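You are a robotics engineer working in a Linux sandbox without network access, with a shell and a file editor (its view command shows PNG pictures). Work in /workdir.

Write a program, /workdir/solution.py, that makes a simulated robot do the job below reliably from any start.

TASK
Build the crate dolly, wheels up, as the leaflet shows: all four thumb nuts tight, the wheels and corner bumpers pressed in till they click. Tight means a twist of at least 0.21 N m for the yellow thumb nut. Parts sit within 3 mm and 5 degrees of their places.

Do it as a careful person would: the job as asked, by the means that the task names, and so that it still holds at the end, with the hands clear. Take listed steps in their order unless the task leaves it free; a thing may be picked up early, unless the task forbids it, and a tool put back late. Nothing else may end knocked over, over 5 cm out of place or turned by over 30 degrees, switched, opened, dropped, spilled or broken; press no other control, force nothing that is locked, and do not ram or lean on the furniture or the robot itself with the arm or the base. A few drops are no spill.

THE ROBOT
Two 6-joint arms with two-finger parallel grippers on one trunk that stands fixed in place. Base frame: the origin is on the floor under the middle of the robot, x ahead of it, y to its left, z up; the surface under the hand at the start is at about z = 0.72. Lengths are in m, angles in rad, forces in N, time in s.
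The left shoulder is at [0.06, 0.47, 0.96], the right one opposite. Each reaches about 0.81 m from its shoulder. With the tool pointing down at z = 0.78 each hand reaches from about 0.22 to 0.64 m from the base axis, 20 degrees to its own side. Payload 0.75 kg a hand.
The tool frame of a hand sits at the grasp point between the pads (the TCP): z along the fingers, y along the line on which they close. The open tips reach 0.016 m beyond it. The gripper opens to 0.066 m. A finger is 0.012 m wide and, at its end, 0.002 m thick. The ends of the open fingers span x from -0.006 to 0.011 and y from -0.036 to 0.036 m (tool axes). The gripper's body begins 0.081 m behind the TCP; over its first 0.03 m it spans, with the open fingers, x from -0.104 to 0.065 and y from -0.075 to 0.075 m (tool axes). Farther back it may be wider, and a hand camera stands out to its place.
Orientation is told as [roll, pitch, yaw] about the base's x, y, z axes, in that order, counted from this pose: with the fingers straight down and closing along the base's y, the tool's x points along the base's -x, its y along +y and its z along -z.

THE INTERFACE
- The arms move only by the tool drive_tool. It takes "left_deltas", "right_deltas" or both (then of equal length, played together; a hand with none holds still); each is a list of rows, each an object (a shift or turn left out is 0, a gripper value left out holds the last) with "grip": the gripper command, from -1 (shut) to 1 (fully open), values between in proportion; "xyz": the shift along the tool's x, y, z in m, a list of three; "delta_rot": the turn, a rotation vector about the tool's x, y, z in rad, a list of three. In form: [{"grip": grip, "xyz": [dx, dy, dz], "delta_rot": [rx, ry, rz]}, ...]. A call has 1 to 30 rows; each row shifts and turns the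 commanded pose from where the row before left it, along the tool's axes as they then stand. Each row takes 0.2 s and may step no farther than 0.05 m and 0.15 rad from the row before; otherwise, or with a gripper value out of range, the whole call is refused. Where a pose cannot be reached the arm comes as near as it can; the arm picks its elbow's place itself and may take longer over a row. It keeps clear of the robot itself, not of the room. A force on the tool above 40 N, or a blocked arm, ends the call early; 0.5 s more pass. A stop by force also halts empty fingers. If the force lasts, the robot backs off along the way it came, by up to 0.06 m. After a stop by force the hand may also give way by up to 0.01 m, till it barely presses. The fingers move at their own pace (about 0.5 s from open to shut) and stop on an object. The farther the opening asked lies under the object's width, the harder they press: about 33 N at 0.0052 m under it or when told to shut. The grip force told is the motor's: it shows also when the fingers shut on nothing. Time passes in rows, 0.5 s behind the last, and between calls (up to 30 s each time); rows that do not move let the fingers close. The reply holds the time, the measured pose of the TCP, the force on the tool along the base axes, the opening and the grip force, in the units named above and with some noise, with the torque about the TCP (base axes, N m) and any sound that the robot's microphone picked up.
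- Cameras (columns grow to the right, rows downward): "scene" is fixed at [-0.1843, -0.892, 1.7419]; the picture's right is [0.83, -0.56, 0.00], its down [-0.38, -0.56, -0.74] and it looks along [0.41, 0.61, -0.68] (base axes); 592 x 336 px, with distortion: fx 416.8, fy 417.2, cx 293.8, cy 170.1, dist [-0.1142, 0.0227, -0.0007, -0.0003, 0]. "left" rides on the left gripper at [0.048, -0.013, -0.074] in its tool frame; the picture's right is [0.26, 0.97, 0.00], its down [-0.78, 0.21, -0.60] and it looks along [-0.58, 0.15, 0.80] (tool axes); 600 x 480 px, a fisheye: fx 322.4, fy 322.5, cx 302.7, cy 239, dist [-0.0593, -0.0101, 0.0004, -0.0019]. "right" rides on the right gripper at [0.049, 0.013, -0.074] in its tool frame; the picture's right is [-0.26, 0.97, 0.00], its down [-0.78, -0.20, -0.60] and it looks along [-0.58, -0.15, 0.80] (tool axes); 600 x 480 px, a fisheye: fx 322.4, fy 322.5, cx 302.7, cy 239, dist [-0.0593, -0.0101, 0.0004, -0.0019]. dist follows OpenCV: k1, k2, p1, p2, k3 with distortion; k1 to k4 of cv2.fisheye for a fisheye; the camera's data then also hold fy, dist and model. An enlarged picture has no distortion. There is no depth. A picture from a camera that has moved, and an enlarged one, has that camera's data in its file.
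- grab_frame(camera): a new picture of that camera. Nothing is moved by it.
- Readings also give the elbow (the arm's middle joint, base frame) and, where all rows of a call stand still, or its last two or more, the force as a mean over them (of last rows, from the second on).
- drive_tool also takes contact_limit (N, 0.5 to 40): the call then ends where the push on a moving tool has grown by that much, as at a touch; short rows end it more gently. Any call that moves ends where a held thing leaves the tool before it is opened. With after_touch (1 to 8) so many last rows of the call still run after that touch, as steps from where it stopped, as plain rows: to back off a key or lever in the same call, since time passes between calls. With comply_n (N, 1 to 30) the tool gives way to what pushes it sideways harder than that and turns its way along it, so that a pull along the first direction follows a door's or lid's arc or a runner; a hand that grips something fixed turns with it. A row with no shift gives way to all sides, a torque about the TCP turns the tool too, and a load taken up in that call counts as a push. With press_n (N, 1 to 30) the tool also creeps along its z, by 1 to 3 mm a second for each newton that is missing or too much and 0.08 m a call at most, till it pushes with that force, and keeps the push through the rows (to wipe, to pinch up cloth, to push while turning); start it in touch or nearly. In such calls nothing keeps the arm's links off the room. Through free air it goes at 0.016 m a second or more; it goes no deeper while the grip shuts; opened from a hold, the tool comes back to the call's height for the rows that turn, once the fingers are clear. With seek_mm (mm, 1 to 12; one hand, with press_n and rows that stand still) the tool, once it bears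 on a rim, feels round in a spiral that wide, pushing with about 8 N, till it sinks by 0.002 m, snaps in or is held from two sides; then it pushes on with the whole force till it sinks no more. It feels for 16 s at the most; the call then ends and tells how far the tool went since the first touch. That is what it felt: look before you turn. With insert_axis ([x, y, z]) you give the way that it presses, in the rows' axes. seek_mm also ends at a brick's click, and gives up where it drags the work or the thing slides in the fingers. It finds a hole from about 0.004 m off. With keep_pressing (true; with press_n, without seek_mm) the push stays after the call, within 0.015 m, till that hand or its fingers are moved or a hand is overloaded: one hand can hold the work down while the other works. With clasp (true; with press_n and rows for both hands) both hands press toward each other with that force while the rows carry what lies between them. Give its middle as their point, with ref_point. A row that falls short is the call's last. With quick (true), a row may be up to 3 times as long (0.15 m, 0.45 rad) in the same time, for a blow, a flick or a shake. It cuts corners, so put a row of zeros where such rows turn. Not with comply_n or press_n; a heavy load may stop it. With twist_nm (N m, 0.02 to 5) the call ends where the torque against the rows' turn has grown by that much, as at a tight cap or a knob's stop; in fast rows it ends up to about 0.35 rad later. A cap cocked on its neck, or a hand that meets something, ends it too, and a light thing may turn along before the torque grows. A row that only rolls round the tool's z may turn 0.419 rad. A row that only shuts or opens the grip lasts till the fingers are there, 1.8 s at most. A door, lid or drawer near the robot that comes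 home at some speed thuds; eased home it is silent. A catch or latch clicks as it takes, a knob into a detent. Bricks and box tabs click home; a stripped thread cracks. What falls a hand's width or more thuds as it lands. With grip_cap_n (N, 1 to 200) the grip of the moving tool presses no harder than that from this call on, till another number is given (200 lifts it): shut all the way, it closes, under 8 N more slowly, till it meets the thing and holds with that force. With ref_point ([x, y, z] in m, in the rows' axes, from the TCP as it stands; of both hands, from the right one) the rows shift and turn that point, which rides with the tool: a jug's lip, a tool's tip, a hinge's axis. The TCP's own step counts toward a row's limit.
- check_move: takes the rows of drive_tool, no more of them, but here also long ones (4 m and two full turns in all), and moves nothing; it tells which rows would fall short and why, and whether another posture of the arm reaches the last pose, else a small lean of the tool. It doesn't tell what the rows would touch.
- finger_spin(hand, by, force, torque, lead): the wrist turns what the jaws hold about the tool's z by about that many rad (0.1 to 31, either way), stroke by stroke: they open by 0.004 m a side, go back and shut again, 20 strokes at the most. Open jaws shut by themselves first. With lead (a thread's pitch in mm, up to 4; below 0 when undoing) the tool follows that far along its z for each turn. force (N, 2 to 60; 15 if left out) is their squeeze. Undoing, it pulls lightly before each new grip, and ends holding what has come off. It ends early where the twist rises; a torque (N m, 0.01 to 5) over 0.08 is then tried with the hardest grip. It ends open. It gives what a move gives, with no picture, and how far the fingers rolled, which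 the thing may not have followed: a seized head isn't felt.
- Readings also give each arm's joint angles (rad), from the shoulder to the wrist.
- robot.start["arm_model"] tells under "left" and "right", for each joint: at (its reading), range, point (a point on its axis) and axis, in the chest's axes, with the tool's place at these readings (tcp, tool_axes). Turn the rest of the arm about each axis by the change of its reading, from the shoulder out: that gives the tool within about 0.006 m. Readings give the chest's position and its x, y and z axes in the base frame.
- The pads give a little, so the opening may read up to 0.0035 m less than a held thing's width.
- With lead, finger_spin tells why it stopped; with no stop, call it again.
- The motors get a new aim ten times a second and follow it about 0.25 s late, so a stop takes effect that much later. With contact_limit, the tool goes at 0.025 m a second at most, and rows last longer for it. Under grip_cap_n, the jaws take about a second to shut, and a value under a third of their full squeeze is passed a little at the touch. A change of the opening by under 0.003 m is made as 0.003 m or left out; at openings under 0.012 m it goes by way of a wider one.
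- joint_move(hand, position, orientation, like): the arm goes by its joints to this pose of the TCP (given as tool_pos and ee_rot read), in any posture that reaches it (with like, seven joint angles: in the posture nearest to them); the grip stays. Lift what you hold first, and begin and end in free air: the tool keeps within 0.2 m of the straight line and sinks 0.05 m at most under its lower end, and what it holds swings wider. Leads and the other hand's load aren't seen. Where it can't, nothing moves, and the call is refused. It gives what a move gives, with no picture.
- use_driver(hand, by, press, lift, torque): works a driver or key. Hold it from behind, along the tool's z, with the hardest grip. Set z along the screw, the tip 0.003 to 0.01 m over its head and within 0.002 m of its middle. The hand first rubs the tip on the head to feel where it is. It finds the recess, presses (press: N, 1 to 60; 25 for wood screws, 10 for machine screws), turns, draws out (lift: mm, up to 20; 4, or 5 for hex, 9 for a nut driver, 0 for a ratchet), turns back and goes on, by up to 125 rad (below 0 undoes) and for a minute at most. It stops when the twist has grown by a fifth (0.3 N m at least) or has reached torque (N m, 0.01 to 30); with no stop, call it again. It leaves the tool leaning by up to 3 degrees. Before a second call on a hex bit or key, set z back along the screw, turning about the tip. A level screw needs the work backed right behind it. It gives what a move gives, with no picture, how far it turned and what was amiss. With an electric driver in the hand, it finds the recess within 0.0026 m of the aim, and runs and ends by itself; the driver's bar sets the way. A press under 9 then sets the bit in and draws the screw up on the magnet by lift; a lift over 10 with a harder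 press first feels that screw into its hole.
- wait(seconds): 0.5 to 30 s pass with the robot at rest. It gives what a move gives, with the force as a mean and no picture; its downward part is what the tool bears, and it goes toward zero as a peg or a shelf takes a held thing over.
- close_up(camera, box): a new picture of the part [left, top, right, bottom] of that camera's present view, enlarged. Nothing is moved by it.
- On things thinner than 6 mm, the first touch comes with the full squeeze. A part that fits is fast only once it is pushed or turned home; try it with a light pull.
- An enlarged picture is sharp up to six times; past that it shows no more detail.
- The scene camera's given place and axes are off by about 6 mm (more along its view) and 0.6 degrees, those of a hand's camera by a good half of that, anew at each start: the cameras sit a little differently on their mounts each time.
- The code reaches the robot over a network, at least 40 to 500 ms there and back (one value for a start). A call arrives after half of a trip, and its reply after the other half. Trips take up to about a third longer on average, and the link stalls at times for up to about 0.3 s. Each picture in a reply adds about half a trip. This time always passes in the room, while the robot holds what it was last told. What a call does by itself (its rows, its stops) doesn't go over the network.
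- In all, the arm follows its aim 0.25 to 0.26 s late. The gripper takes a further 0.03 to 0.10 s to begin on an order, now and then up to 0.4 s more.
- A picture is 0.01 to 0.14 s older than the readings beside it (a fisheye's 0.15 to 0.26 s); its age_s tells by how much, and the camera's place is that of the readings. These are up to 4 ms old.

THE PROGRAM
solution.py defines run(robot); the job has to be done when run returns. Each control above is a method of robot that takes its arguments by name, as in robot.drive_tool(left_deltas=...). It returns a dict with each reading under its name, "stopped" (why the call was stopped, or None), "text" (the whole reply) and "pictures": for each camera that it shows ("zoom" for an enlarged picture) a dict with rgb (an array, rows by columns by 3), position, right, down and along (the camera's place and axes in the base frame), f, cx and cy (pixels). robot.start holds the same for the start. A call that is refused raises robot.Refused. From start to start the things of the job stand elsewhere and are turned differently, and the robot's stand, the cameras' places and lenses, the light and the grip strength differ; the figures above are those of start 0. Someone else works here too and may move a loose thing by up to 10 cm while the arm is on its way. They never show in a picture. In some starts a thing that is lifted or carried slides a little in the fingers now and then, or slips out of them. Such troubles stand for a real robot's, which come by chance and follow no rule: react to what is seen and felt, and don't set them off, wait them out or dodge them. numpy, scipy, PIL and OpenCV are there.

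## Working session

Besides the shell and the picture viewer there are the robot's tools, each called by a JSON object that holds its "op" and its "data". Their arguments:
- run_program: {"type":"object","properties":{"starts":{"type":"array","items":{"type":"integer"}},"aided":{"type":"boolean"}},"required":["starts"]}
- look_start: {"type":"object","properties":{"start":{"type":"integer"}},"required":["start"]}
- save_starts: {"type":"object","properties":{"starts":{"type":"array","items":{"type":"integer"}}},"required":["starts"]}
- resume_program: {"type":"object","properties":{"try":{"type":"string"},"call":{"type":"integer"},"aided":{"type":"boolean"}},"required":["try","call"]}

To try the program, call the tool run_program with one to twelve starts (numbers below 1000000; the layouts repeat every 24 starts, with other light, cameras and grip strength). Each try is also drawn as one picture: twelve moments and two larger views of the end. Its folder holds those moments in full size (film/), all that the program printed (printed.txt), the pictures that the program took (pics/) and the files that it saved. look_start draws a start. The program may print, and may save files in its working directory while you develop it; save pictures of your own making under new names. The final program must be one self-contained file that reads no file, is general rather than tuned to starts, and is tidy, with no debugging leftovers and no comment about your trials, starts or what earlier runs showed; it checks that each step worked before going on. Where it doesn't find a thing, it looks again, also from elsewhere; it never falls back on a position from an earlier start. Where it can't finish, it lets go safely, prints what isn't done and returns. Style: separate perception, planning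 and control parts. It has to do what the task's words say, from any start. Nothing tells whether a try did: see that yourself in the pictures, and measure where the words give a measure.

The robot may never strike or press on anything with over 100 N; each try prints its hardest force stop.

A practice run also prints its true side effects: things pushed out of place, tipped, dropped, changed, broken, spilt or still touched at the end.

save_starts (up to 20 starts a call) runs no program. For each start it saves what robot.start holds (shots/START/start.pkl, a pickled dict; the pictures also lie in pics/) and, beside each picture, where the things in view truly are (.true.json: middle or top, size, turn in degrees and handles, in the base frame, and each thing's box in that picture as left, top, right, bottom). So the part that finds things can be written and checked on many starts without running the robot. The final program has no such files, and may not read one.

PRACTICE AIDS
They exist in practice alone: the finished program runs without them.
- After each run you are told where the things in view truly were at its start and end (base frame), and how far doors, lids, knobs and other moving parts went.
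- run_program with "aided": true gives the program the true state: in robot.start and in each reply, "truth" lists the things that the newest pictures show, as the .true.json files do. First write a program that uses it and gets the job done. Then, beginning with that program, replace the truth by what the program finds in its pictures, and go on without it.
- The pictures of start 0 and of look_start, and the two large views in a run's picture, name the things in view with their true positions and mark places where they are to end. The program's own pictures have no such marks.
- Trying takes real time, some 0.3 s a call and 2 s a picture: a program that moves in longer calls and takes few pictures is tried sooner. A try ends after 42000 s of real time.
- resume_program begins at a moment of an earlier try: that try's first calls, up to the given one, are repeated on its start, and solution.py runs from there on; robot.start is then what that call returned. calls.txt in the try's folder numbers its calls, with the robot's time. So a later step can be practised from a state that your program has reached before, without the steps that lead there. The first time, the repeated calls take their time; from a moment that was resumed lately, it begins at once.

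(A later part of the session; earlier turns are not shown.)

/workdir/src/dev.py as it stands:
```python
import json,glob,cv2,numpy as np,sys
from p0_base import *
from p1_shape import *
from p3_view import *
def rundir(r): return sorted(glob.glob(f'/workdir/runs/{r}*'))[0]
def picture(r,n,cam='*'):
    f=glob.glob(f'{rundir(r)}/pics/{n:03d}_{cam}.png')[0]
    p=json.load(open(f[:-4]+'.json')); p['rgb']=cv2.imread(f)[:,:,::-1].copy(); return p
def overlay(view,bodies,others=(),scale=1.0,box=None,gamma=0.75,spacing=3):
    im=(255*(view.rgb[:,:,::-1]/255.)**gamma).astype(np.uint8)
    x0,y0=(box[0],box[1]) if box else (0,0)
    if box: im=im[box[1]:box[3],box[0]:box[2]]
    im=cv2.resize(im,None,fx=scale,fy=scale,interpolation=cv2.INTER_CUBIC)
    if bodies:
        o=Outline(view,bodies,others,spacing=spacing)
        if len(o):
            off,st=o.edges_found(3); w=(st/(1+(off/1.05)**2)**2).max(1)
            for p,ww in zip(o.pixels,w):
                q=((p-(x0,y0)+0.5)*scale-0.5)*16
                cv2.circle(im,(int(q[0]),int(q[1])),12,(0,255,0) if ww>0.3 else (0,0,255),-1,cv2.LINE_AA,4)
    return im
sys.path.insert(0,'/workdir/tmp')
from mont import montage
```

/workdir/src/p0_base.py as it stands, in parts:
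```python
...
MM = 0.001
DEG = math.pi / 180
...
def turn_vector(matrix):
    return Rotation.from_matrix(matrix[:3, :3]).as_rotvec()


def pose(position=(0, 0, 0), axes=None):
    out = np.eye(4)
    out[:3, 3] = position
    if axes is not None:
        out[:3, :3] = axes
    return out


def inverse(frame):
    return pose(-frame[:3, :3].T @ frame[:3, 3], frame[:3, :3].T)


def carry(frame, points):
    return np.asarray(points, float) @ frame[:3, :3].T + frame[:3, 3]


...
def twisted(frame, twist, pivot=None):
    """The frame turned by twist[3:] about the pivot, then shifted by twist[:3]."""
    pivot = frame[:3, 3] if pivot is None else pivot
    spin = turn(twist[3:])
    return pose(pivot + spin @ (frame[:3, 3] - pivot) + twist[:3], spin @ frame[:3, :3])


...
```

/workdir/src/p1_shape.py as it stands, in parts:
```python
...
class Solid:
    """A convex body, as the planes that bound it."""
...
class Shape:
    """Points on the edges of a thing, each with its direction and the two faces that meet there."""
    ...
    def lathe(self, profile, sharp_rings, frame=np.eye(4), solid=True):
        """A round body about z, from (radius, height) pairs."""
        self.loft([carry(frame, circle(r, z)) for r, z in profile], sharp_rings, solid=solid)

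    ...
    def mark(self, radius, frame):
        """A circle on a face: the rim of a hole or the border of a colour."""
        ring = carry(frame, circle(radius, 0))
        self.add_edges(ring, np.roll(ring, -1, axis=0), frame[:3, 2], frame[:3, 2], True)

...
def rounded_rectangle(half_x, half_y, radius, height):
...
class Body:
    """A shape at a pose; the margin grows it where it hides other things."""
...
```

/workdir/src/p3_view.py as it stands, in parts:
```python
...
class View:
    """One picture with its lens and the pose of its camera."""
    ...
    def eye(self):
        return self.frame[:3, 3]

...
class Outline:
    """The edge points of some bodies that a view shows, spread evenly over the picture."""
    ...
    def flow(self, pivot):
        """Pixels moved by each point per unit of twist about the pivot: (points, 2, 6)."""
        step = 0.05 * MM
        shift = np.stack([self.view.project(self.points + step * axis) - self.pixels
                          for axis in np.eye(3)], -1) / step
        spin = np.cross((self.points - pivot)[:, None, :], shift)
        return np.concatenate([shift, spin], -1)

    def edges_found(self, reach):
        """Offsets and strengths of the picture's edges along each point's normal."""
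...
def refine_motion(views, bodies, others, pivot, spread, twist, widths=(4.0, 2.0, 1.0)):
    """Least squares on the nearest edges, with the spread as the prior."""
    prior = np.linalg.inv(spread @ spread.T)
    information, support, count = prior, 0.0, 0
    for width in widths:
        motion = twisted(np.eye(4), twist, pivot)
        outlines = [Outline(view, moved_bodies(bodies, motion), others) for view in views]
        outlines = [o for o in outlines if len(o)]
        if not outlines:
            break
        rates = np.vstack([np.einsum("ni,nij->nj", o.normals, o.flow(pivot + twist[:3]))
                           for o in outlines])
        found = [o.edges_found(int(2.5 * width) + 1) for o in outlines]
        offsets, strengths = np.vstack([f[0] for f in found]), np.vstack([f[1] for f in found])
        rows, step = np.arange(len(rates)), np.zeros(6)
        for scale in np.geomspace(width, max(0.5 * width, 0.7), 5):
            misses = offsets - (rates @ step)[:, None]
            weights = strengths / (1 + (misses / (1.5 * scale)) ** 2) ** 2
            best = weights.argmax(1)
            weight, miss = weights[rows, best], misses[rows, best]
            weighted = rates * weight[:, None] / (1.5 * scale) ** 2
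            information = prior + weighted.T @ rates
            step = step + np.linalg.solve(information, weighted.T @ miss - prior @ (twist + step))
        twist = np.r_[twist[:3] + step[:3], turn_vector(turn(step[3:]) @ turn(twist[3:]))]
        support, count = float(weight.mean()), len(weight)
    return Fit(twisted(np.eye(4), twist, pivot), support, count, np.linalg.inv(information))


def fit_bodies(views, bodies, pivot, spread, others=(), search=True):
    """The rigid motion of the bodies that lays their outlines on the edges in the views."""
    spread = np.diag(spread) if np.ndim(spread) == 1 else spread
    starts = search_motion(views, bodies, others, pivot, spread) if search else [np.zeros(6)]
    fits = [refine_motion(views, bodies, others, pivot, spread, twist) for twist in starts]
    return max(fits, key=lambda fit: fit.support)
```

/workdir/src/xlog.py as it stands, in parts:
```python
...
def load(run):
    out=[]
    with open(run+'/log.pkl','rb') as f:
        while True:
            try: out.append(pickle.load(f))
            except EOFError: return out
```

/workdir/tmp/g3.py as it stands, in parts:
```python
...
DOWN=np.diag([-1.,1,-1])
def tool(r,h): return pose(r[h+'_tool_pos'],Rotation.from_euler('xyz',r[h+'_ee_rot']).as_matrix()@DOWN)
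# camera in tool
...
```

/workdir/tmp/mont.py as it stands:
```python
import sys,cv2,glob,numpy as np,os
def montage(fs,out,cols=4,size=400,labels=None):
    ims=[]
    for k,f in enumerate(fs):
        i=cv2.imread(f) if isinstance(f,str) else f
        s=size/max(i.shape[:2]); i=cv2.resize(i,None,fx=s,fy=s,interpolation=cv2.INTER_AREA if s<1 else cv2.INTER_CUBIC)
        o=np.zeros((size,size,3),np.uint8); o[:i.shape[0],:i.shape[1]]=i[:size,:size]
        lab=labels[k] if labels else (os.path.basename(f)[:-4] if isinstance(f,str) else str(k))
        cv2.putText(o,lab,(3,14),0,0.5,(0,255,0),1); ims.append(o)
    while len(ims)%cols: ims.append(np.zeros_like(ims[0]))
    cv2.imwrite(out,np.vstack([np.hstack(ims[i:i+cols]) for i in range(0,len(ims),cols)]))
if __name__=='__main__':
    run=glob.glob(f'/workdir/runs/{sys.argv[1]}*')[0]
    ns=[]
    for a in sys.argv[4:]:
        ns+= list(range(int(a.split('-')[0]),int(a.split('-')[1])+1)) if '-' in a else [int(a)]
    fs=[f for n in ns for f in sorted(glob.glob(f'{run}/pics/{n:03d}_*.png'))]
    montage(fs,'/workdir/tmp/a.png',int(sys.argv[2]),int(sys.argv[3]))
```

```bash
cd /workdir; cat > src/devfit.py <<'EOF'
"""development only: bundle fit of shape parameters and poses"""
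from dev import *
import copy
class Memo:
    def __init__(s): s.rec=[]; s.i=0; s.replay=False
    def cls(s,solids):
        memo=s
        class S(Shape):
            def counts(self,lengths):
                if memo.replay: memo.i+=1; return memo.rec[memo.i-1]
                c=Shape.counts(self,lengths); memo.rec.append(c); return c
            def loft(self,*a,**k):
                if memo.replay: k['solid']=False
                return Shape.loft(self,*a,**k)
        return S
def bundle(builders,G,free,obs,widths=(4,3,2,1.5,1,1),sig=3*MM,verbose=True):
    """builders: name->f(G,S). obs: list of dict(views=[..], parts=[(name,frame)], others=[Body], pivot, spread(6)); each obs has own rigid motion 'M'"""
    G=dict(G); G0=dict(G)
    for o in obs: o.setdefault('M',np.eye(4))
    for width in widths:
        shapes={}; dsh={}
        for nm,b in builders.items():
            m=Memo(); shapes[nm]=b(G,m.cls(True)); m.replay=True; d=[]
            for k in free:
                m.i=0; g=dict(G); g[k]+=1e-5; d.append((b(g,m.cls(False)).edges[:,:3]-shapes[nm].edges[:,:3])/1e-5)
            dsh[nm]=np.stack(d,-1)
        from scipy.spatial import cKDTree
        trees={nm:cKDTree(s.edges[:,:3]) for nm,s in shapes.items()}
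        rows=[];offs=[];sts=[]; n=len(free)+6*len(obs); own=[]
        for j,o in enumerate(obs):
            bodies=[Body(shapes[nm],o['M']@F) for nm,F in o['parts']]; o['bodies']=bodies
            for v in o['views']:
                for (nm,F),b in zip(o['parts'],bodies):
                    ol=Outline(v,[b],[x for x in bodies if x is not b]+list(o.get('others',[])),spacing=3)
                    if not len(ol): continue
                    fl=np.einsum('ni,nij->nj',ol.normals,ol.flow(o['pivot']))
                    idx=trees[nm].query(carry(inverse(b.frame),ol.points))[1]
                    R=np.zeros((len(ol),n)); R[:,:len(free)]=np.einsum('ni,nik->nk',fl[:,:3]@b.frame[:3,:3],dsh[nm][idx]); R[:,len(free)+6*j:len(free)+6*j+6]=fl
                    a,s=ol.edges_found(int(2.5*width)+1); rows.append(R); offs.append(a); sts.append(s*(1 if v.model is None else 0.4)); own+= [j]*len(ol)
        R=np.vstack(rows);A=np.vstack(offs);S=np.vstack(sts); own=np.array(own)
        pri=np.r_[[1/sig**2]*len(free),np.concatenate([1/np.array(o['spread'])**2 for o in obs])]
        cur=np.r_[[G[k]-G0[k] for k in free],np.concatenate([np.r_[carry(o['M'],o['pivot'])-o['pivot'],turn_vector(o['M'])] for o in obs])]
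        step=np.zeros(n); ar=np.arange(len(R))
        for sc in np.geomspace(width,max(.5*width,.6),6):
            mi=A-(R@step)[:,None]; W=S/(1+(mi/(1.5*sc))**2)**2; b=W.argmax(1); w=W[ar,b]; m=mi[ar,b]
            Wr=R*w[:,None]/(1.5*sc)**2; H=np.diag(pri)+Wr.T@R
            step+=np.linalg.solve(H,Wr.T@m-pri*(cur+step))
        for i,k in enumerate(free): G[k]+=step[i]
        for j,o in enumerate(obs):
            o['M']=twisted(np.eye(4),step[len(free)+6*j:len(free)+6*j+6],o['pivot'])@o['M']; o['support']=w[own==j].mean() if (own==j).any() else 0
    sd=np.sqrt(np.diag(np.linalg.inv(H)))
    if verbose:
        print(' '.join('%s=%.2f(%.2f)'%(k,G[k]/MM,sd[i]/MM) for i,k in enumerate(free))); print('support',[round(o['support'],2) for o in obs], 'rms',np.sqrt((w*m*m).sum()/w.sum()))
    shapes={nm:b(G,Shape) for nm,b in builders.items()}
    for o in obs: o['bodies']=[Body(shapes[nm],o['M']@F) for nm,F in o['parts']]
    return G
DOWN=np.diag([-1.,1,-1])
def toolpose(r,h): return pose(r[h+'_tool_pos'],Rotation.from_euler('xyz',r[h+'_ee_rot']).as_matrix()@DOWN)
def mount(h):
    s=1 if h=='left' else -1
    A=np.array([[0.256*s,0.9667,0],[-0.7762,0.2052*s,-0.5962],[-0.5763,0.153*s,0.8028]]).T
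    return pose((0.049,-0.0128*s,-0.074),Rotation.from_matrix(A).as_matrix())
EOF
cat > tmp/g4.py <<'EOF'
import sys; sys.path.insert(0,'/workdir/src')
from devfit import *
import pickle
np.set_printoptions(precision=1,suppress=True,linewidth=200)
def finger(sg):
    def f(g,S):
        s=S()
        def ring(x0,x1,t0,t1,z):
            r=[(x0,0,z),(x1,0,z),(x1,t1,z),(x0,t0,z)]
            return r if sg>0 else [(x,-y,z) for x,y,z in r][::-1]
        s.loft([ring(g['b0'],g['b1'],g['tb'],g['tb'],-0.035),ring(g['a0'],g['a1'],g['ta'],g['ta'],g['tip'])],())
        s.edges=s.edges[s.edges[:,2]>-0.0349]
        return s
    return f
G={k:v*MM for k,v in dict(a0=-1,a1=9.3,b0=-8,b1=21,ta=2,tb=14,tip=16).items()}
B={'p':finger(1),'m':finger(-1)}
obs=[]
def add(views,h,ws):
    for v in views: v.frame=mount(h)
    obs.append(dict(views=views,parts=[('p',pose((0,ws/2,0))),('m',pose((0,-ws/2,0)))],pivot=mount(h)[:3,3],spread=[.003]*3+[.005]*3))
for s in range(24):
    d=pickle.load(open(f'shots/{s}/start.pkl','rb'))
    for h in ('left','right'): add([View(d['pictures'][h])],h,d[h+'_width'])
for n,w in ((64,.0659),(67,.043),(70,.033),(74,.023),(53,.0659)): add([View(picture('006',n))],'left',w)
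for n in (81,93): add([View(picture('006',n))],'right',.0659)
for o in obs:
    f=fit_bodies(o['views'],[Body(B[nm](G,Shape),F) for nm,F in o['parts']],o['pivot'],np.array(o['spread'])); o['M']=f.motion
G=bundle(B,G,list(G),obs,widths=(10,8,6,4,3,2,1.5,1))
for o in obs:
    f=fit_bodies(o['views'],[Body(B[nm](G,Shape),F) for nm,F in o['parts']],o['pivot'],np.array(o['spread'])); o['M']=f.motion
G=bundle(B,G,list(G),obs,widths=(3,2,1.5,1))
T=np.array([np.r_[o['M'][:3,3]*1000,turn_vector(o['M'])/DEG*10] for o in obs])
print(T[0:48:2].mean(0),T[0:48:2].std(0),T[1:48:2].mean(0),T[1:48:2].std(0)); print(T[[0,48,49,50,51,52,1,53,54]])
montage([overlay(obs[i]['views'][0],obs[i]['bodies'],gamma=.5) for i in (0,3,48,50,51,53)],'tmp/a.png',3,600)
EOF
time python3 tmp/g4.py
```

```text
a0=0.54(0.40) a1=10.47(0.40) b0=-9.76(0.40) b1=21.23(0.42) ta=0.53(0.16) tb=19.61(0.42) tip=15.01(0.41)
support [np.float64(0.29), np.float64(0.27), np.float64(0.28), np.float64(0.27), np.float64(0.29), np.float64(0.27), np.float64(0.26), np.float64(0.28), np.float64(0.28), np.float64(0.29), np.float64(0.26), np.float64(0.2), np.float64(0.27), np.float64(0.28), np.float64(0.26), np.float64(0.31), np.float64(0.28), np.float64(0.29), np.float64(0.29), np.float64(0.28), np.float64(0.25), np.float64(0.23), np.float64(0.29), np.float64(0.28), np.float64(0.27), np.float64(0.28), np.float64(0.29), np.float64(0.28), np.float64(0.27), np.float64(0.27), np.float64(0.27), np.float64(0.28), np.float64(0.28), np.float64(0.26), np.float64(0.28), np.float64(0.27), np.float64(0.28), np.float64(0.26), np.float64(0.28), np.float64(0.28), np.float64(0.28), np.float64(0.26), np.float64(0.26), np.float64(0.24), np.float64(0.29), np.float64(0.27), np.float64(0.26), np.float64(0.29), np.float64(0.67), np.float64(0.53), np.float64(0.49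), np.float64(0.5), np.float64(0.66), np.float64(0.67), np.float64(0.66)] rms 0.2670689010438215
a0=0.48(0.40) a1=10.24(0.40) b0=-9.98(0.40) b1=20.95(0.42) ta=1.23(0.13) tb=20.62(0.41) tip=15.19(0.41)
support [np.float64(0.29), np.float64(0.28), np.float64(0.28), np.float64(0.27), np.float64(0.28), np.float64(0.26), np.float64(0.26), np.float64(0.29), np.float64(0.28), np.float64(0.29), np.float64(0.26), np.float64(0.25), np.float64(0.27), np.float64(0.29), np.float64(0.26), np.float64(0.3), np.float64(0.28), np.float64(0.29), np.float64(0.28), np.float64(0.28), np.float64(0.26), np.float64(0.23), np.float64(0.29), np.float64(0.29), np.float64(0.26), np.float64(0.28), np.float64(0.3), np.float64(0.29), np.float64(0.27), np.float64(0.28), np.float64(0.28), np.float64(0.28), np.float64(0.28), np.float64(0.25), np.float64(0.28), np.float64(0.27), np.float64(0.28), np.float64(0.26), np.float64(0.28), np.float64(0.28), np.float64(0.29), np.float64(0.27), np.float64(0.26), np.float64(0.24), np.float64(0.29), np.float64(0.27), np.float64(0.26), np.float64(0.29), np.float64(0.68), np.float64(0.55), np.float64(0.47), np.float64(0.53), np.float64(0.68), np.float64(0.68), np.float64(0.7)] rms 0.25660834782068354
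[-1.1 -0.3  0.4 -0.4 -0.3 -0.8] [2.7 1.5 3.2 1.4 1.7 1.5] [ 0.9  0.7 -0.7  1.7  0.6  0.1] [2.9 2.1 2.2 1.7 1.3 1.9]
[[-0.5 -1.2 -0.3 -0.7  0.8  0.7]
 [-1.  -0.5  1.2 -1.9  0.2  2.2]
 [-0.8 -0.1  1.2  8.7 -6.7  7.7]
 [-0.9 -0.4  1.5 -2.9 -2.1  3.1]
 [-0.8 -0.6  1.1 -4.7 -3.3  1.9]
 [-1.  -0.5  1.3 -1.8 -0.4  1.6]
 [ 4.3  2.3 -0.9  2.4  3.  -1.1]
 [ 3.8  2.   0.6  4.4  2.4 -1.6]
 [ 3.8  2.   0.6  3.4  2.6 -1.9]]
real	0m13.187s
user	0m22.363s
sys	0m2.607s
```

View /workdir/tmp/a.png

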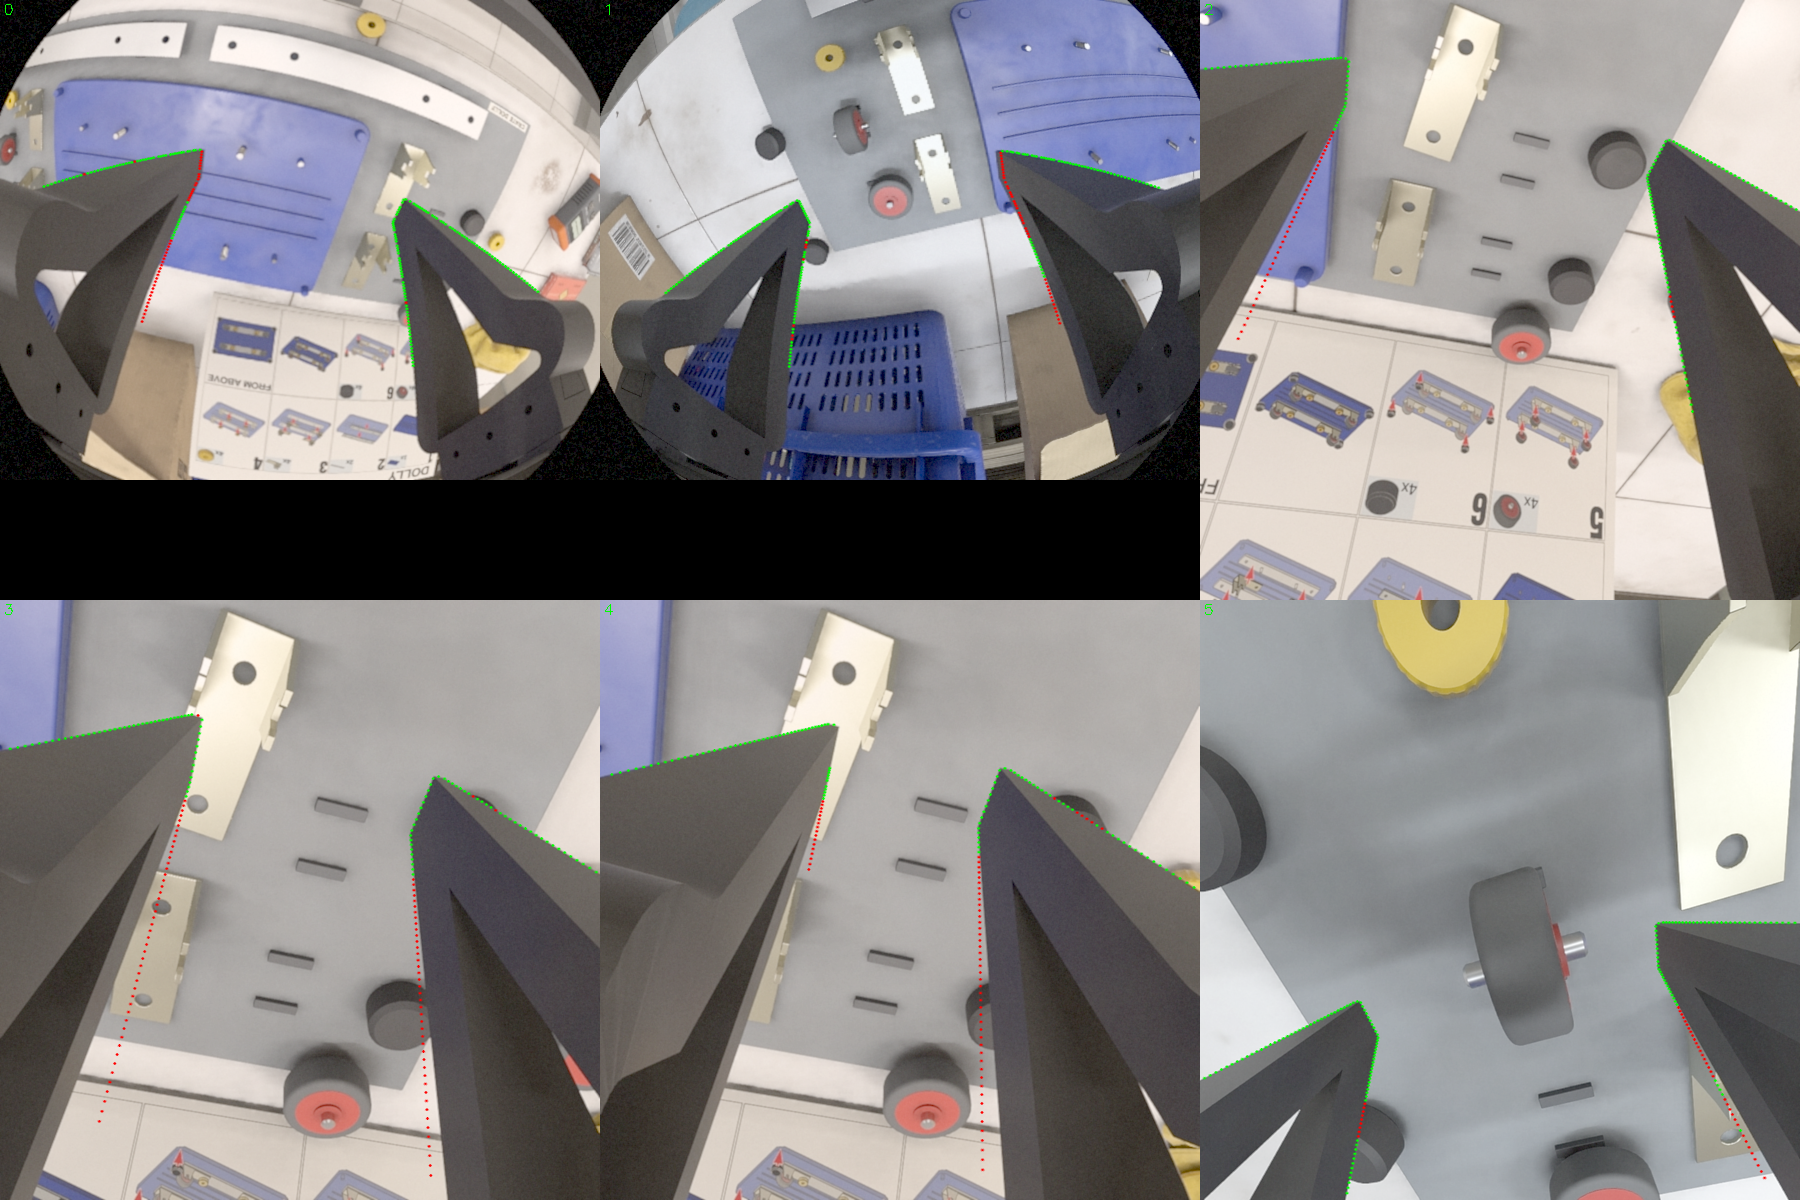

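```bash
cd /workdir; python3 - <<'EOF'
s=open('tmp/g4.py').read()
s=s.replace("def ring(x0,x1,t0,t1,z):","def ring(x0,x1,t0,t1,z,y):").replace("r=[(x0,0,z),(x1,0,z),(x1,t1,z),(x0,t0,z)]","r=[(x0,y,z),(x1,y,z),(x1,t1,z),(x0,t0,z)]")
s=s.replace("g['tb'],-0.035)","g['tb'],-0.035,g['yb'])").replace("g['tip'])]","g['tip'],g['ya'])]").replace("tip=16)","tip=16,yb=2,ya=0)")
s=s.replace("G=bundle(B,G,list(G),obs,widths=(10,8,6,4,3,2,1.5,1))","G=bundle(B,G,list(G),obs,widths=(10,8,6,4,3,2,1.5,1),verbose=False)")
open('tmp/g4.py','w').write(s)
s=open('src/devfit.py').read()
s=s.replace("[round(o['support'],2) for o in obs]","' '.join('%.2f'%o['support'] for o in obs[-16:])").replace("else 0.4","else 0.7")
open('src/devfit.py','w').write(s)
EOF
python3 tmp/g4.py
```

```text
a0=0.23(0.45) a1=9.98(0.43) b0=-17.98(0.51) b1=20.18(0.41) ta=1.81(0.17) tb=23.32(0.41) tip=15.72(0.56) yb=4.84(0.16) ya=-0.13(0.14)
support 0.63 0.63 0.64 0.62 0.63 0.66 0.61 0.63 0.66 0.93 0.90 0.86 0.84 0.91 0.90 0.97 rms 0.15672102988258496
[-1.3  0.3  0.8  1.  -0.3  0.9] [3.  1.6 4.  1.4 1.7 1.5] [ 0.9  0.2 -0.8  0.6  0.3 -0.9] [3.1 2.3 2.8 1.9 1.8 2.2]
[[-0.6 -0.6 -0.1  0.9  0.9  2.4]
 [-0.7 -0.3  0.4  0.6  0.8  2.7]
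 [-0.8 -0.3  0.6  0.8 -1.1  2.8]
 [-0.7 -0.4  0.4  0.6 -1.4  2.8]
 [-0.6 -0.4  0.1 -0.  -2.   2.4]
 [-0.7 -0.4  0.4  1.2 -0.   2.5]
 [ 4.3  1.7 -0.7  1.   2.2 -2.4]
 [ 4.1  1.8 -0.2 -0.2  1.8 -3.3]
 [ 4.1  1.8 -0.3 -0.2  1.8 -3. ]]
```

```bash
cd /workdir; cat > src/devparts.py <<'EOF'
from devfit import *
def finger(sg):
    s=Shape()
    def ring(x0,x1,y,t,z):
        r=np.array([(x0,y,z),(x1,y,z),(x1,t,z),(x0,t,z)])*MM
        return r if sg>0 else (r*(1,-1,1))[::-1]
    s.loft([ring(-18,20.2,4.8,23.3,-35),ring(0.2,10,-0.1,1.8,15.7)],())
    s.edges=s.edges[s.edges[:,2]>-0.0349]
    s.solids.append(Solid([ring(-18,20.2,4.8,23.3,-35),ring(-29,24,7,34,-64)]))
    s.solids.append(Solid([ring(15,22,4.5,27,-38),ring(15,29,6,34,-48),ring(15,29,7,34,-64)]))
    return s
FP,FM=finger(1),finger(-1)
def hand(T,w,margin=1.2*MM): return [Body(FP,T@pose((0,w/2,0)),margin),Body(FM,T@pose((0,-w/2,0)),margin)]
def deck(g,S=Shape):
    s=S(); F=pose((g['X'],g['Y'],g['Z']))
    hx,hy,r,c,t=g['hx'],g['hy'],g['r'],g['c'],g['t']
    s.loft([rounded_rectangle(hx,hy,r,-t),rounded_rectangle(hx,hy,r,-c),rounded_rectangle(hx-c,hy-c,r-c,0)],(0,))
    for x in (-g['ribx'],0,g['ribx']): s.box((x-g['ribw'],-g['ribl'],0),(x+g['ribw'],g['ribl'],g['ribh']))
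    for sx in (-1,1):
        for sy in (-1,1):
            for nm in ('stud','pin','peg'):
                R,h,ch=g[nm+'r'],g[nm+'h'],g[nm+'c']
                s.lathe([(R,0),(R,h-ch),(R-ch,h)],(2,),pose((sx*g['pegx' if nm=='peg' else 'row'],sy*g[nm+'y'],0)))
    s.edges[:,:3]+=F[:3,3]
    for so in s.solids: so.planes[:,3]-=so.planes[:,:3]@F[:3,3]; so.centre=so.centre+F[:3,3]
    return s
def brace(g,S=Shape):
    s=S(); s.box((-.02,-.155,-.004),(.02,.155,.004))
    for y in (-g['piny'],-g['study'],g['study'],g['piny']): s.mark(g['bhole'],pose((0,y,.004)))
    return s
def mat(g,S=Shape):
    s=S(); s.box((g['mx0'],g['my0'],.720),(g['mx1'],g['my1'],.726)); return s
G={k:v*MM for k,v in dict(X=477,Y=-30,Z=744,hx=125,hy=200,r=16,c=1.5,t=12,ribx=24,ribw=1.5,ribl=178,ribh=3,row=67,studr=4,studh=28,studc=1,study=72,pinr=4,pinh=12,pinc=1,piny=136,pegr=6,pegh=14,pegc=1,pegx=111,pegy=187,bhole=4.5,mx0=268,mx1=605,my0=-450,my1=390).items()}
def station(run,ns,h,w=.0659,cal=None):
    vs=[View(picture(run,n)) for n in ns]
    T=vs[0].frame@inverse(mount(h))
    if cal is None: cal=fit_bodies(vs[:2],hand(T,w,-.3*MM),vs[0].eye,np.array([.003]*3+[.004]*3)).motion
    for v in vs: v.blockers=hand(cal@T,w)
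    return vs
EOF
cat > tmp/g5.py <<'EOF'
import sys; sys.path.insert(0,'/workdir/src')
from devparts import *
import pickle
np.set_printoptions(precision=1,suppress=True,linewidth=200)
B={'deck':deck,'brace':brace,'mat':mat}
obs=[]
parts=[('deck',np.eye(4)),('brace',pose((.307,.142,.74))),('brace',pose((.307,-.202,.74))),('mat',np.eye(4))]
for ns in ((4,6,7),(11,12,13),(16,17,18),(26,27,29),(32,33,34),(38,39),(46,47),(57,58),(63,64)):
    vs=station('006',ns,'left'); obs.append(dict(views=vs,parts=parts,pivot=vs[0].eye,spread=[.008]*3+[.03]*3))
vs=station('006',(86,87),'right'); obs.append(dict(views=vs,parts=parts,pivot=vs[0].eye,spread=[.008]*3+[.03]*3))
def init(os_):
    for o in os_:
        f=fit_bodies(o['views'][:1],[Body(B[nm](G,Shape),F) for nm,F in o['parts']],o['pivot'],np.array(o['spread'])); o['M']=f.motion
init(obs[:4])
G=bundle(B,G,['X','Y','Z','hx','hy','ribx','row','study','piny','pegx','pegy','studh','pinh','mx0','mx1','my0','my1'],obs[:4],widths=(8,6,4,3,2),sig=.005)
init(obs)
G=bundle(B,G,list(G),obs,widths=(6,4,3,2,1.5,1,1))
pickle.dump((G,[o['M'] for o in obs]),open('tmp/G.pkl','wb'))
for o in obs: print(np.r_[(carry(inverse(o['M']),o['pivot'])-o['pivot'])*1000,-turn_vector(o['M'])/DEG])
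montage([overlay(obs[i]['views'][k],obs[i]['bodies']) for i,k in ((0,0),(0,1),(2,1),(4,1),(5,1),(6,1))],'tmp/a.png',3,600)
EOF
time python3 tmp/g5.py
```

```text
X=481.33(0.17) Y=-30.33(0.15) Z=744.09(0.16) hx=126.67(0.16) hy=200.40(0.18) ribx=27.23(0.04) row=66.45(0.09) study=71.74(0.12) piny=135.09(0.13) pegx=113.53(0.15) pegy=187.32(0.17) studh=27.93(0.13) pinh=13.45(0.12) mx0=269.47(0.07) mx1=616.61(0.37) my0=-454.46(3.06) my1=389.97(0.51)
support 0.59 0.40 0.39 0.27 rms 0.7064574914693291
X=482.38(0.08) Y=-30.12(0.07) Z=742.06(0.07) hx=126.80(0.08) hy=200.70(0.09) r=16.89(0.11) c=2.93(0.09) t=10.61(0.09) ribx=28.04(0.02) ribw=1.29(0.01) ribl=180.47(0.11) ribh=0.38(0.04) row=66.35(0.05) studr=3.66(0.02) studh=26.31(0.07) studc=0.67(0.03) study=72.17(0.06) pinr=3.75(0.02) pinh=12.51(0.08) pinc=1.05(0.03) piny=135.16(0.07) pegr=5.79(0.03) pegh=12.74(0.11) pegc=1.26(0.04) pegx=112.94(0.09) pegy=187.52(0.09) bhole=4.27(0.04) mx0=269.53(0.03) mx1=614.78(0.19) my0=-458.29(0.37) my1=389.15(0.21)
support 0.64 0.28 0.38 0.36 0.20 0.38 0.29 0.43 0.42 0.36 rms 0.4253012781857536
[3.2 3.4 1.3 0.2 1.6 0.2]
[ 3.3  8.   3.3 -1.4  1.6  0.8]
[ 4.3  5.7  1.5 -0.3  1.9  1.1]
[ 4.8  5.3 -0.2  0.2  1.7  0.6]
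[ 5.  -2.1  1.8  0.7  0.8  1.6]
[5.4 4.4 5.3 0.6 1.9 1.9]
[19.8  0.5 11.5 -0.4  4.1  1.1]
[2.1 5.4 2.  0.2 0.9 1.5]
[ 1.5  4.6  1.4 -0.8  1.3  0.7]
[ 1.7 -4.7  3.8  1.2  0.4 -3.3]
real	0m18.753s
user	0m26.515s
sys	0m0.914s
```

View /workdir/tmp/a.png

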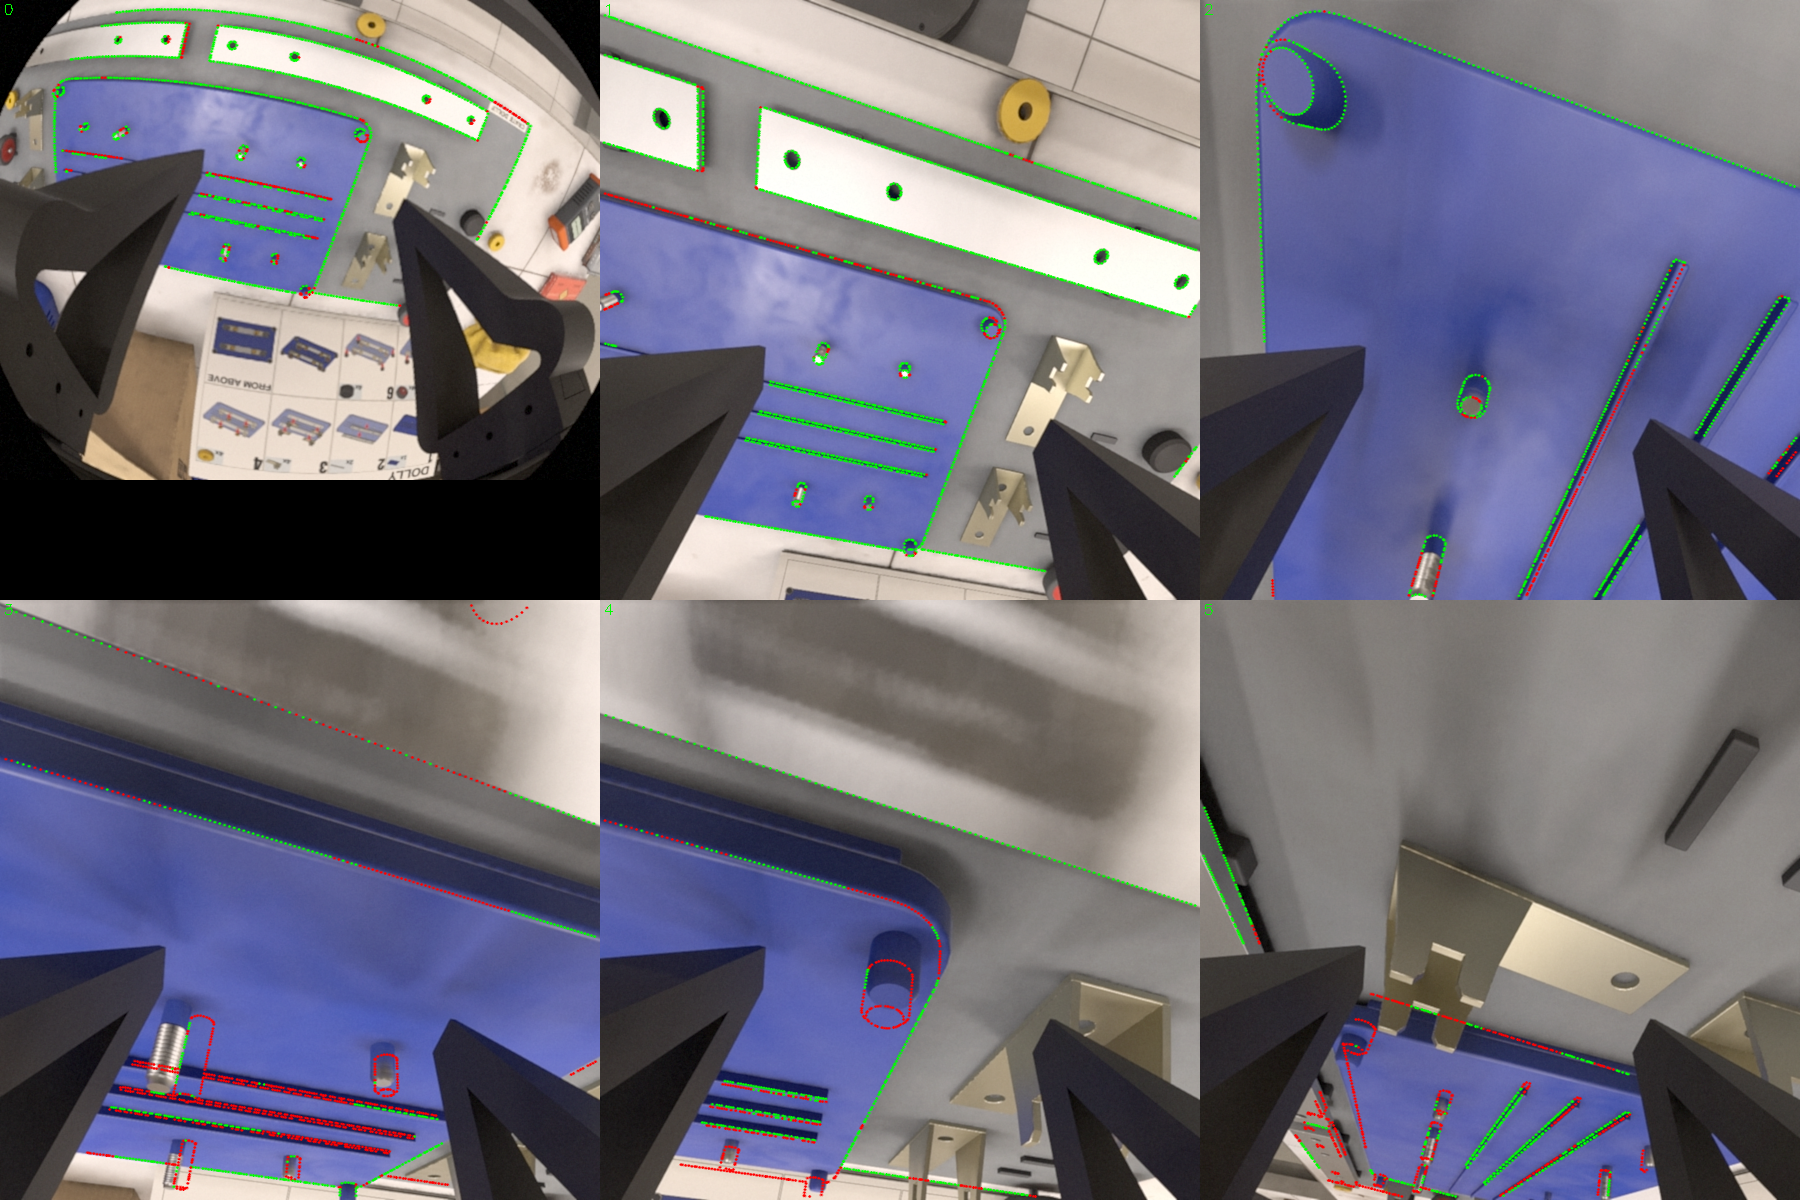

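```bash
cd /workdir; cat > tmp/g6.py <<'EOF'
import sys; sys.path.insert(0,'/workdir/src')
from devparts import *
import pickle
np.set_printoptions(precision=1,suppress=True,linewidth=200)
B={'deck':deck,'brace':brace,'mat':mat}
G,Ms=pickle.load(open('tmp/G.pkl','rb'))
G.update({k:v*MM for k,v in dict(ribh=3,ribw=1.5,c=2,t=10,studr=4,pinr=4,pegr=6,Z=744,ribx=28).items()})
obs=[]
parts=[('deck',np.eye(4)),('brace',pose((.307,.142,.74))),('brace',pose((.307,-.202,.74))),('mat',np.eye(4))]
for ns in ((4,6,7),(11,12,13),(16,17,18),(26,27,29),(63,64),(57,58),(32,33,34),(38,39),(46,47)):
    vs=station('006',ns,'left'); obs.append(dict(views=vs,parts=parts,pivot=vs[0].eye,spread=[.008]*3+[.03]*3))
def init(os_):
    for o in os_:
        M0=inverse(twisted(np.eye(4),np.r_[.004,.005,.002,0,.03,.018],o['pivot']))
        f=fit_bodies(o['views'][:2],[Body(B[nm](G,Shape),M0@F) for nm,F in o['parts']],o['pivot'],np.array([.003]*3+[.012]*3)); o['M']=f.motion@M0
init(obs[:5])
fr=[k for k in G if k not in ('ribh','ribw','c','t','studr','pinr','pegr','my0')]
G=bundle(B,G,fr,obs[:5],widths=(4,3,2,1.5,1),sig=.002)
init(obs)
G=bundle(B,G,fr,obs,widths=(3,2,1.5,1),sig=.002)
init(obs)
G=bundle(B,G,list(G),obs,widths=(3,2,1.5,1,1),sig=.002)
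pickle.dump((G,[o['M'] for o in obs]),open('tmp/G2.pkl','wb'))
for o in obs: print(np.r_[(carry(inverse(o['M']),o['pivot'])-o['pivot'])*1000,-turn_vector(o['M'])/DEG])
montage([overlay(obs[i]['views'][k],obs[i]['bodies']) for i,k in ((1,1),(3,1),(2,1),(6,1),(7,1),(8,1))],'tmp/a.png',3,600)
EOF
python3 tmp/g6.py
```

```text
X=480.84(0.10) Y=-29.87(0.11) Z=741.21(0.09) hx=125.26(0.10) hy=200.45(0.12) r=16.68(0.11) ribx=27.87(0.02) ribl=180.60(0.13) row=66.29(0.05) studh=25.19(0.07) studc=0.93(0.02) study=72.02(0.09) pinh=11.55(0.07) pinc=1.31(0.01) piny=135.40(0.10) pegh=11.99(0.12) pegc=1.51(0.02) pegx=112.53(0.10) pegy=187.53(0.12) bhole=4.01(0.08) mx0=269.11(0.04) mx1=611.86(0.23) my1=388.80(0.25)
support 0.48 0.39 0.32 0.35 0.40 rms 0.4466235630564335
X=481.19(0.08) Y=-30.11(0.08) Z=741.55(0.05) hx=125.35(0.07) hy=200.65(0.10) r=16.62(0.10) ribx=28.16(0.02) ribl=180.76(0.12) row=66.36(0.04) studh=25.25(0.06) studc=0.93(0.02) study=72.08(0.06) pinh=11.66(0.07) pinc=1.31(0.01) piny=135.52(0.07) pegh=12.15(0.11) pegc=1.50(0.02) pegx=112.59(0.07) pegy=187.71(0.10) bhole=4.09(0.04) mx0=269.61(0.03) mx1=614.78(0.23) my1=389.22(0.21)
support 0.48 0.40 0.34 0.36 0.42 0.41 0.35 0.37 0.25 rms 0.4347308020516152
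X=481.14(0.08) Y=-29.98(0.08) Z=740.36(0.07) hx=125.17(0.08) hy=200.46(0.10) r=16.43(0.10) c=0.63(0.09) t=9.14(0.10) ribx=28.19(0.02) ribw=1.09(0.01) ribl=180.56(0.11) ribh=4.31(0.02) row=66.37(0.05) studr=3.79(0.02) studh=26.15(0.07) studc=0.71(0.02) study=72.11(0.06) pinr=3.72(0.02) pinh=12.60(0.07) pinc=1.03(0.02) piny=135.42(0.08) pegr=5.73(0.03) pegh=13.03(0.12) pegc=1.22(0.03) pegx=112.60(0.08) pegy=187.65(0.10) bhole=4.10(0.04) mx0=269.57(0.03) mx1=614.84(0.23) my0=-456.07(1.64) my1=389.07(0.21)
support 0.53 0.58 0.44 0.45 0.42 0.42 0.29 0.37 0.27 rms 0.3813750186768396
[3.2 3.4 1.4 0.2 1.6 0.2]
[ 2.7  4.7  0.8 -0.2  1.5  0.6]
[ 2.4  6.2 -0.6 -0.5  1.6  1.1]
[ 4.5  4.8 -1.7  0.3  2.   0.5]
[ 1.6  5.6  1.6 -0.9  1.3  0.7]
[1.7 5.5 2.  0.2 0.7 1.5]
[5.2 3.6 4.6 0.9 1.7 1.6]
[4.3 4.1 4.6 0.6 1.  1.8]
[ 9.7  5.9  9.2 -0.9  1.   0.9]
```

View /workdir/tmp/a.png

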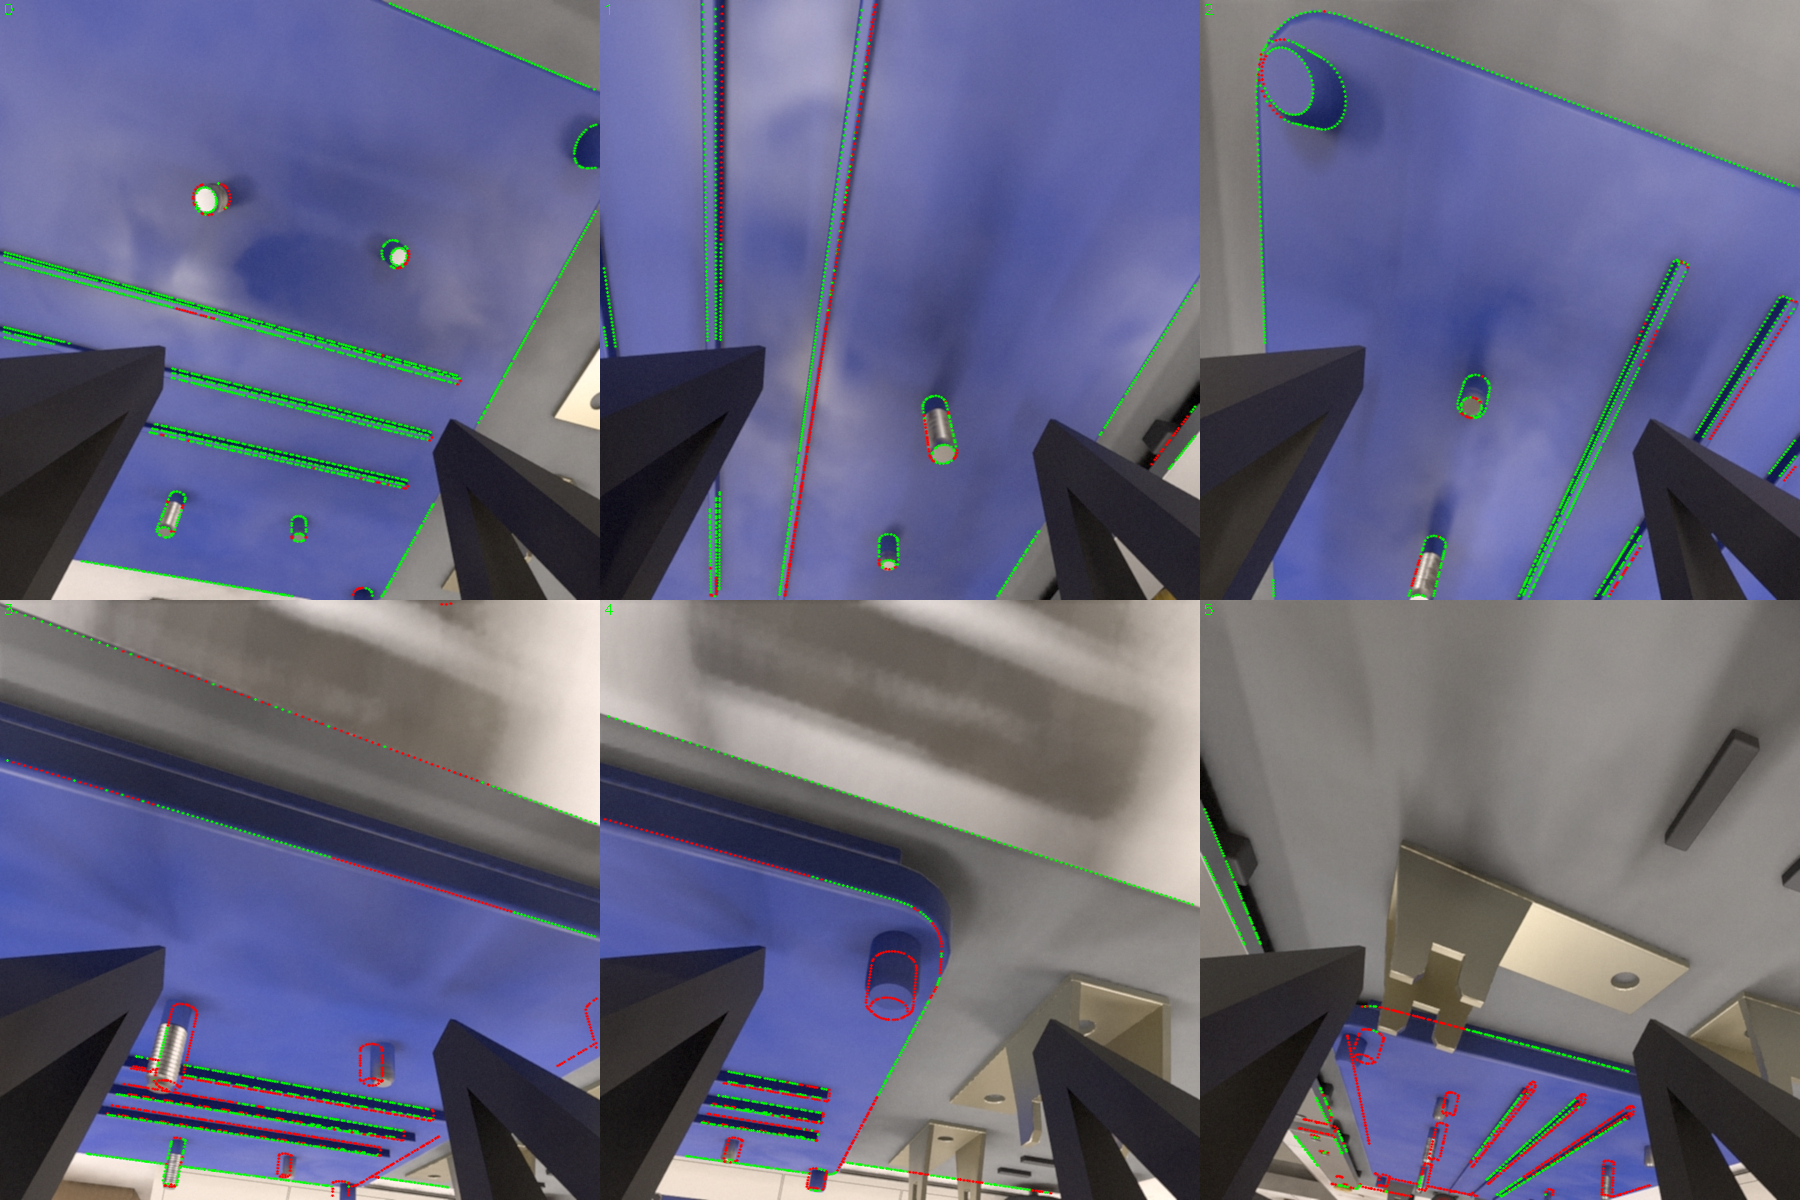

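```bash
cd /workdir; cat > tmp/g7.py <<'EOF'
import sys; sys.path.insert(0,'/workdir/src')
from devparts import *
import pickle
np.set_printoptions(precision=1,suppress=True,linewidth=200)
B={'deck':deck,'brace':brace,'mat':mat}
G,Ms=pickle.load(open('tmp/G2.pkl','rb'))
G.update({k:v*MM for k,v in dict(c=1.5,t=10,Z=740.3).items()})
parts=[('deck',np.eye(4)),('brace',pose((.307,.142,.74))),('brace',pose((.307,-.202,.74))),('mat',np.eye(4))]
S={nm:B[nm](G,Shape) for nm in B}
rng=np.random.default_rng(0); ims=[]
for ns in ((32,33,34),(38,39),(46,47)):
    vs=station('006',ns,'left'); res=[]
    for k in range(14):
        M0=inverse(twisted(np.eye(4),np.r_[.004,.005,.002,0,.03,.018]+rng.standard_normal(6)*np.r_[.004,.004,.006,.01,.01,.01],vs[0].eye))
        f=fit_bodies(vs[:2],[Body(S[nm],M0@F) for nm,F in parts],vs[0].eye,np.array([.003]*3+[.012]*3)); M=f.motion@M0
        res.append((f.support,k,M))
    res.sort(reverse=True)
    for s,k,M in res[:4]: print('%.2f'%s,np.r_[(carry(inverse(M),vs[0].eye)-vs[0].eye)*1000,-turn_vector(M)/DEG])
    ims+=[overlay(v,[Body(S[nm],res[0][2]@F) for nm,F in parts]) for v in vs[:2]]
montage(ims[0::2]+ims[1::2],'tmp/a.png',3,600)
EOF
python3 tmp/g7.py
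```

```text
0.47 [15.2  6.  -3.1  0.9  0.8  1. ]
0.47 [15.2  6.  -3.1  0.9  0.8  0.9]
0.40 [16.1  6.5 -3.8  0.9  0.7  0.9]
0.39 [4.5 7.6 5.2 0.7 1.8 0.8]
0.45 [4.2 3.7 4.8 0.6 1.1 1.8]
0.45 [4.2 3.7 4.9 0.6 1.1 1.8]
0.45 [4.3 3.8 4.8 0.6 1.1 1.8]
0.45 [4.2 3.7 4.8 0.6 1.1 1.8]
0.37 [ 9.4 11.   9.4 -0.8  0.8  0.9]
0.35 [15.7  5.2  8.4 -1.1  3.3  1.1]
0.34 [14.4  7.5  9.8 -0.9  2.5  1. ]
0.33 [14.8  4.7  8.1 -1.1  3.2  1.2]
```

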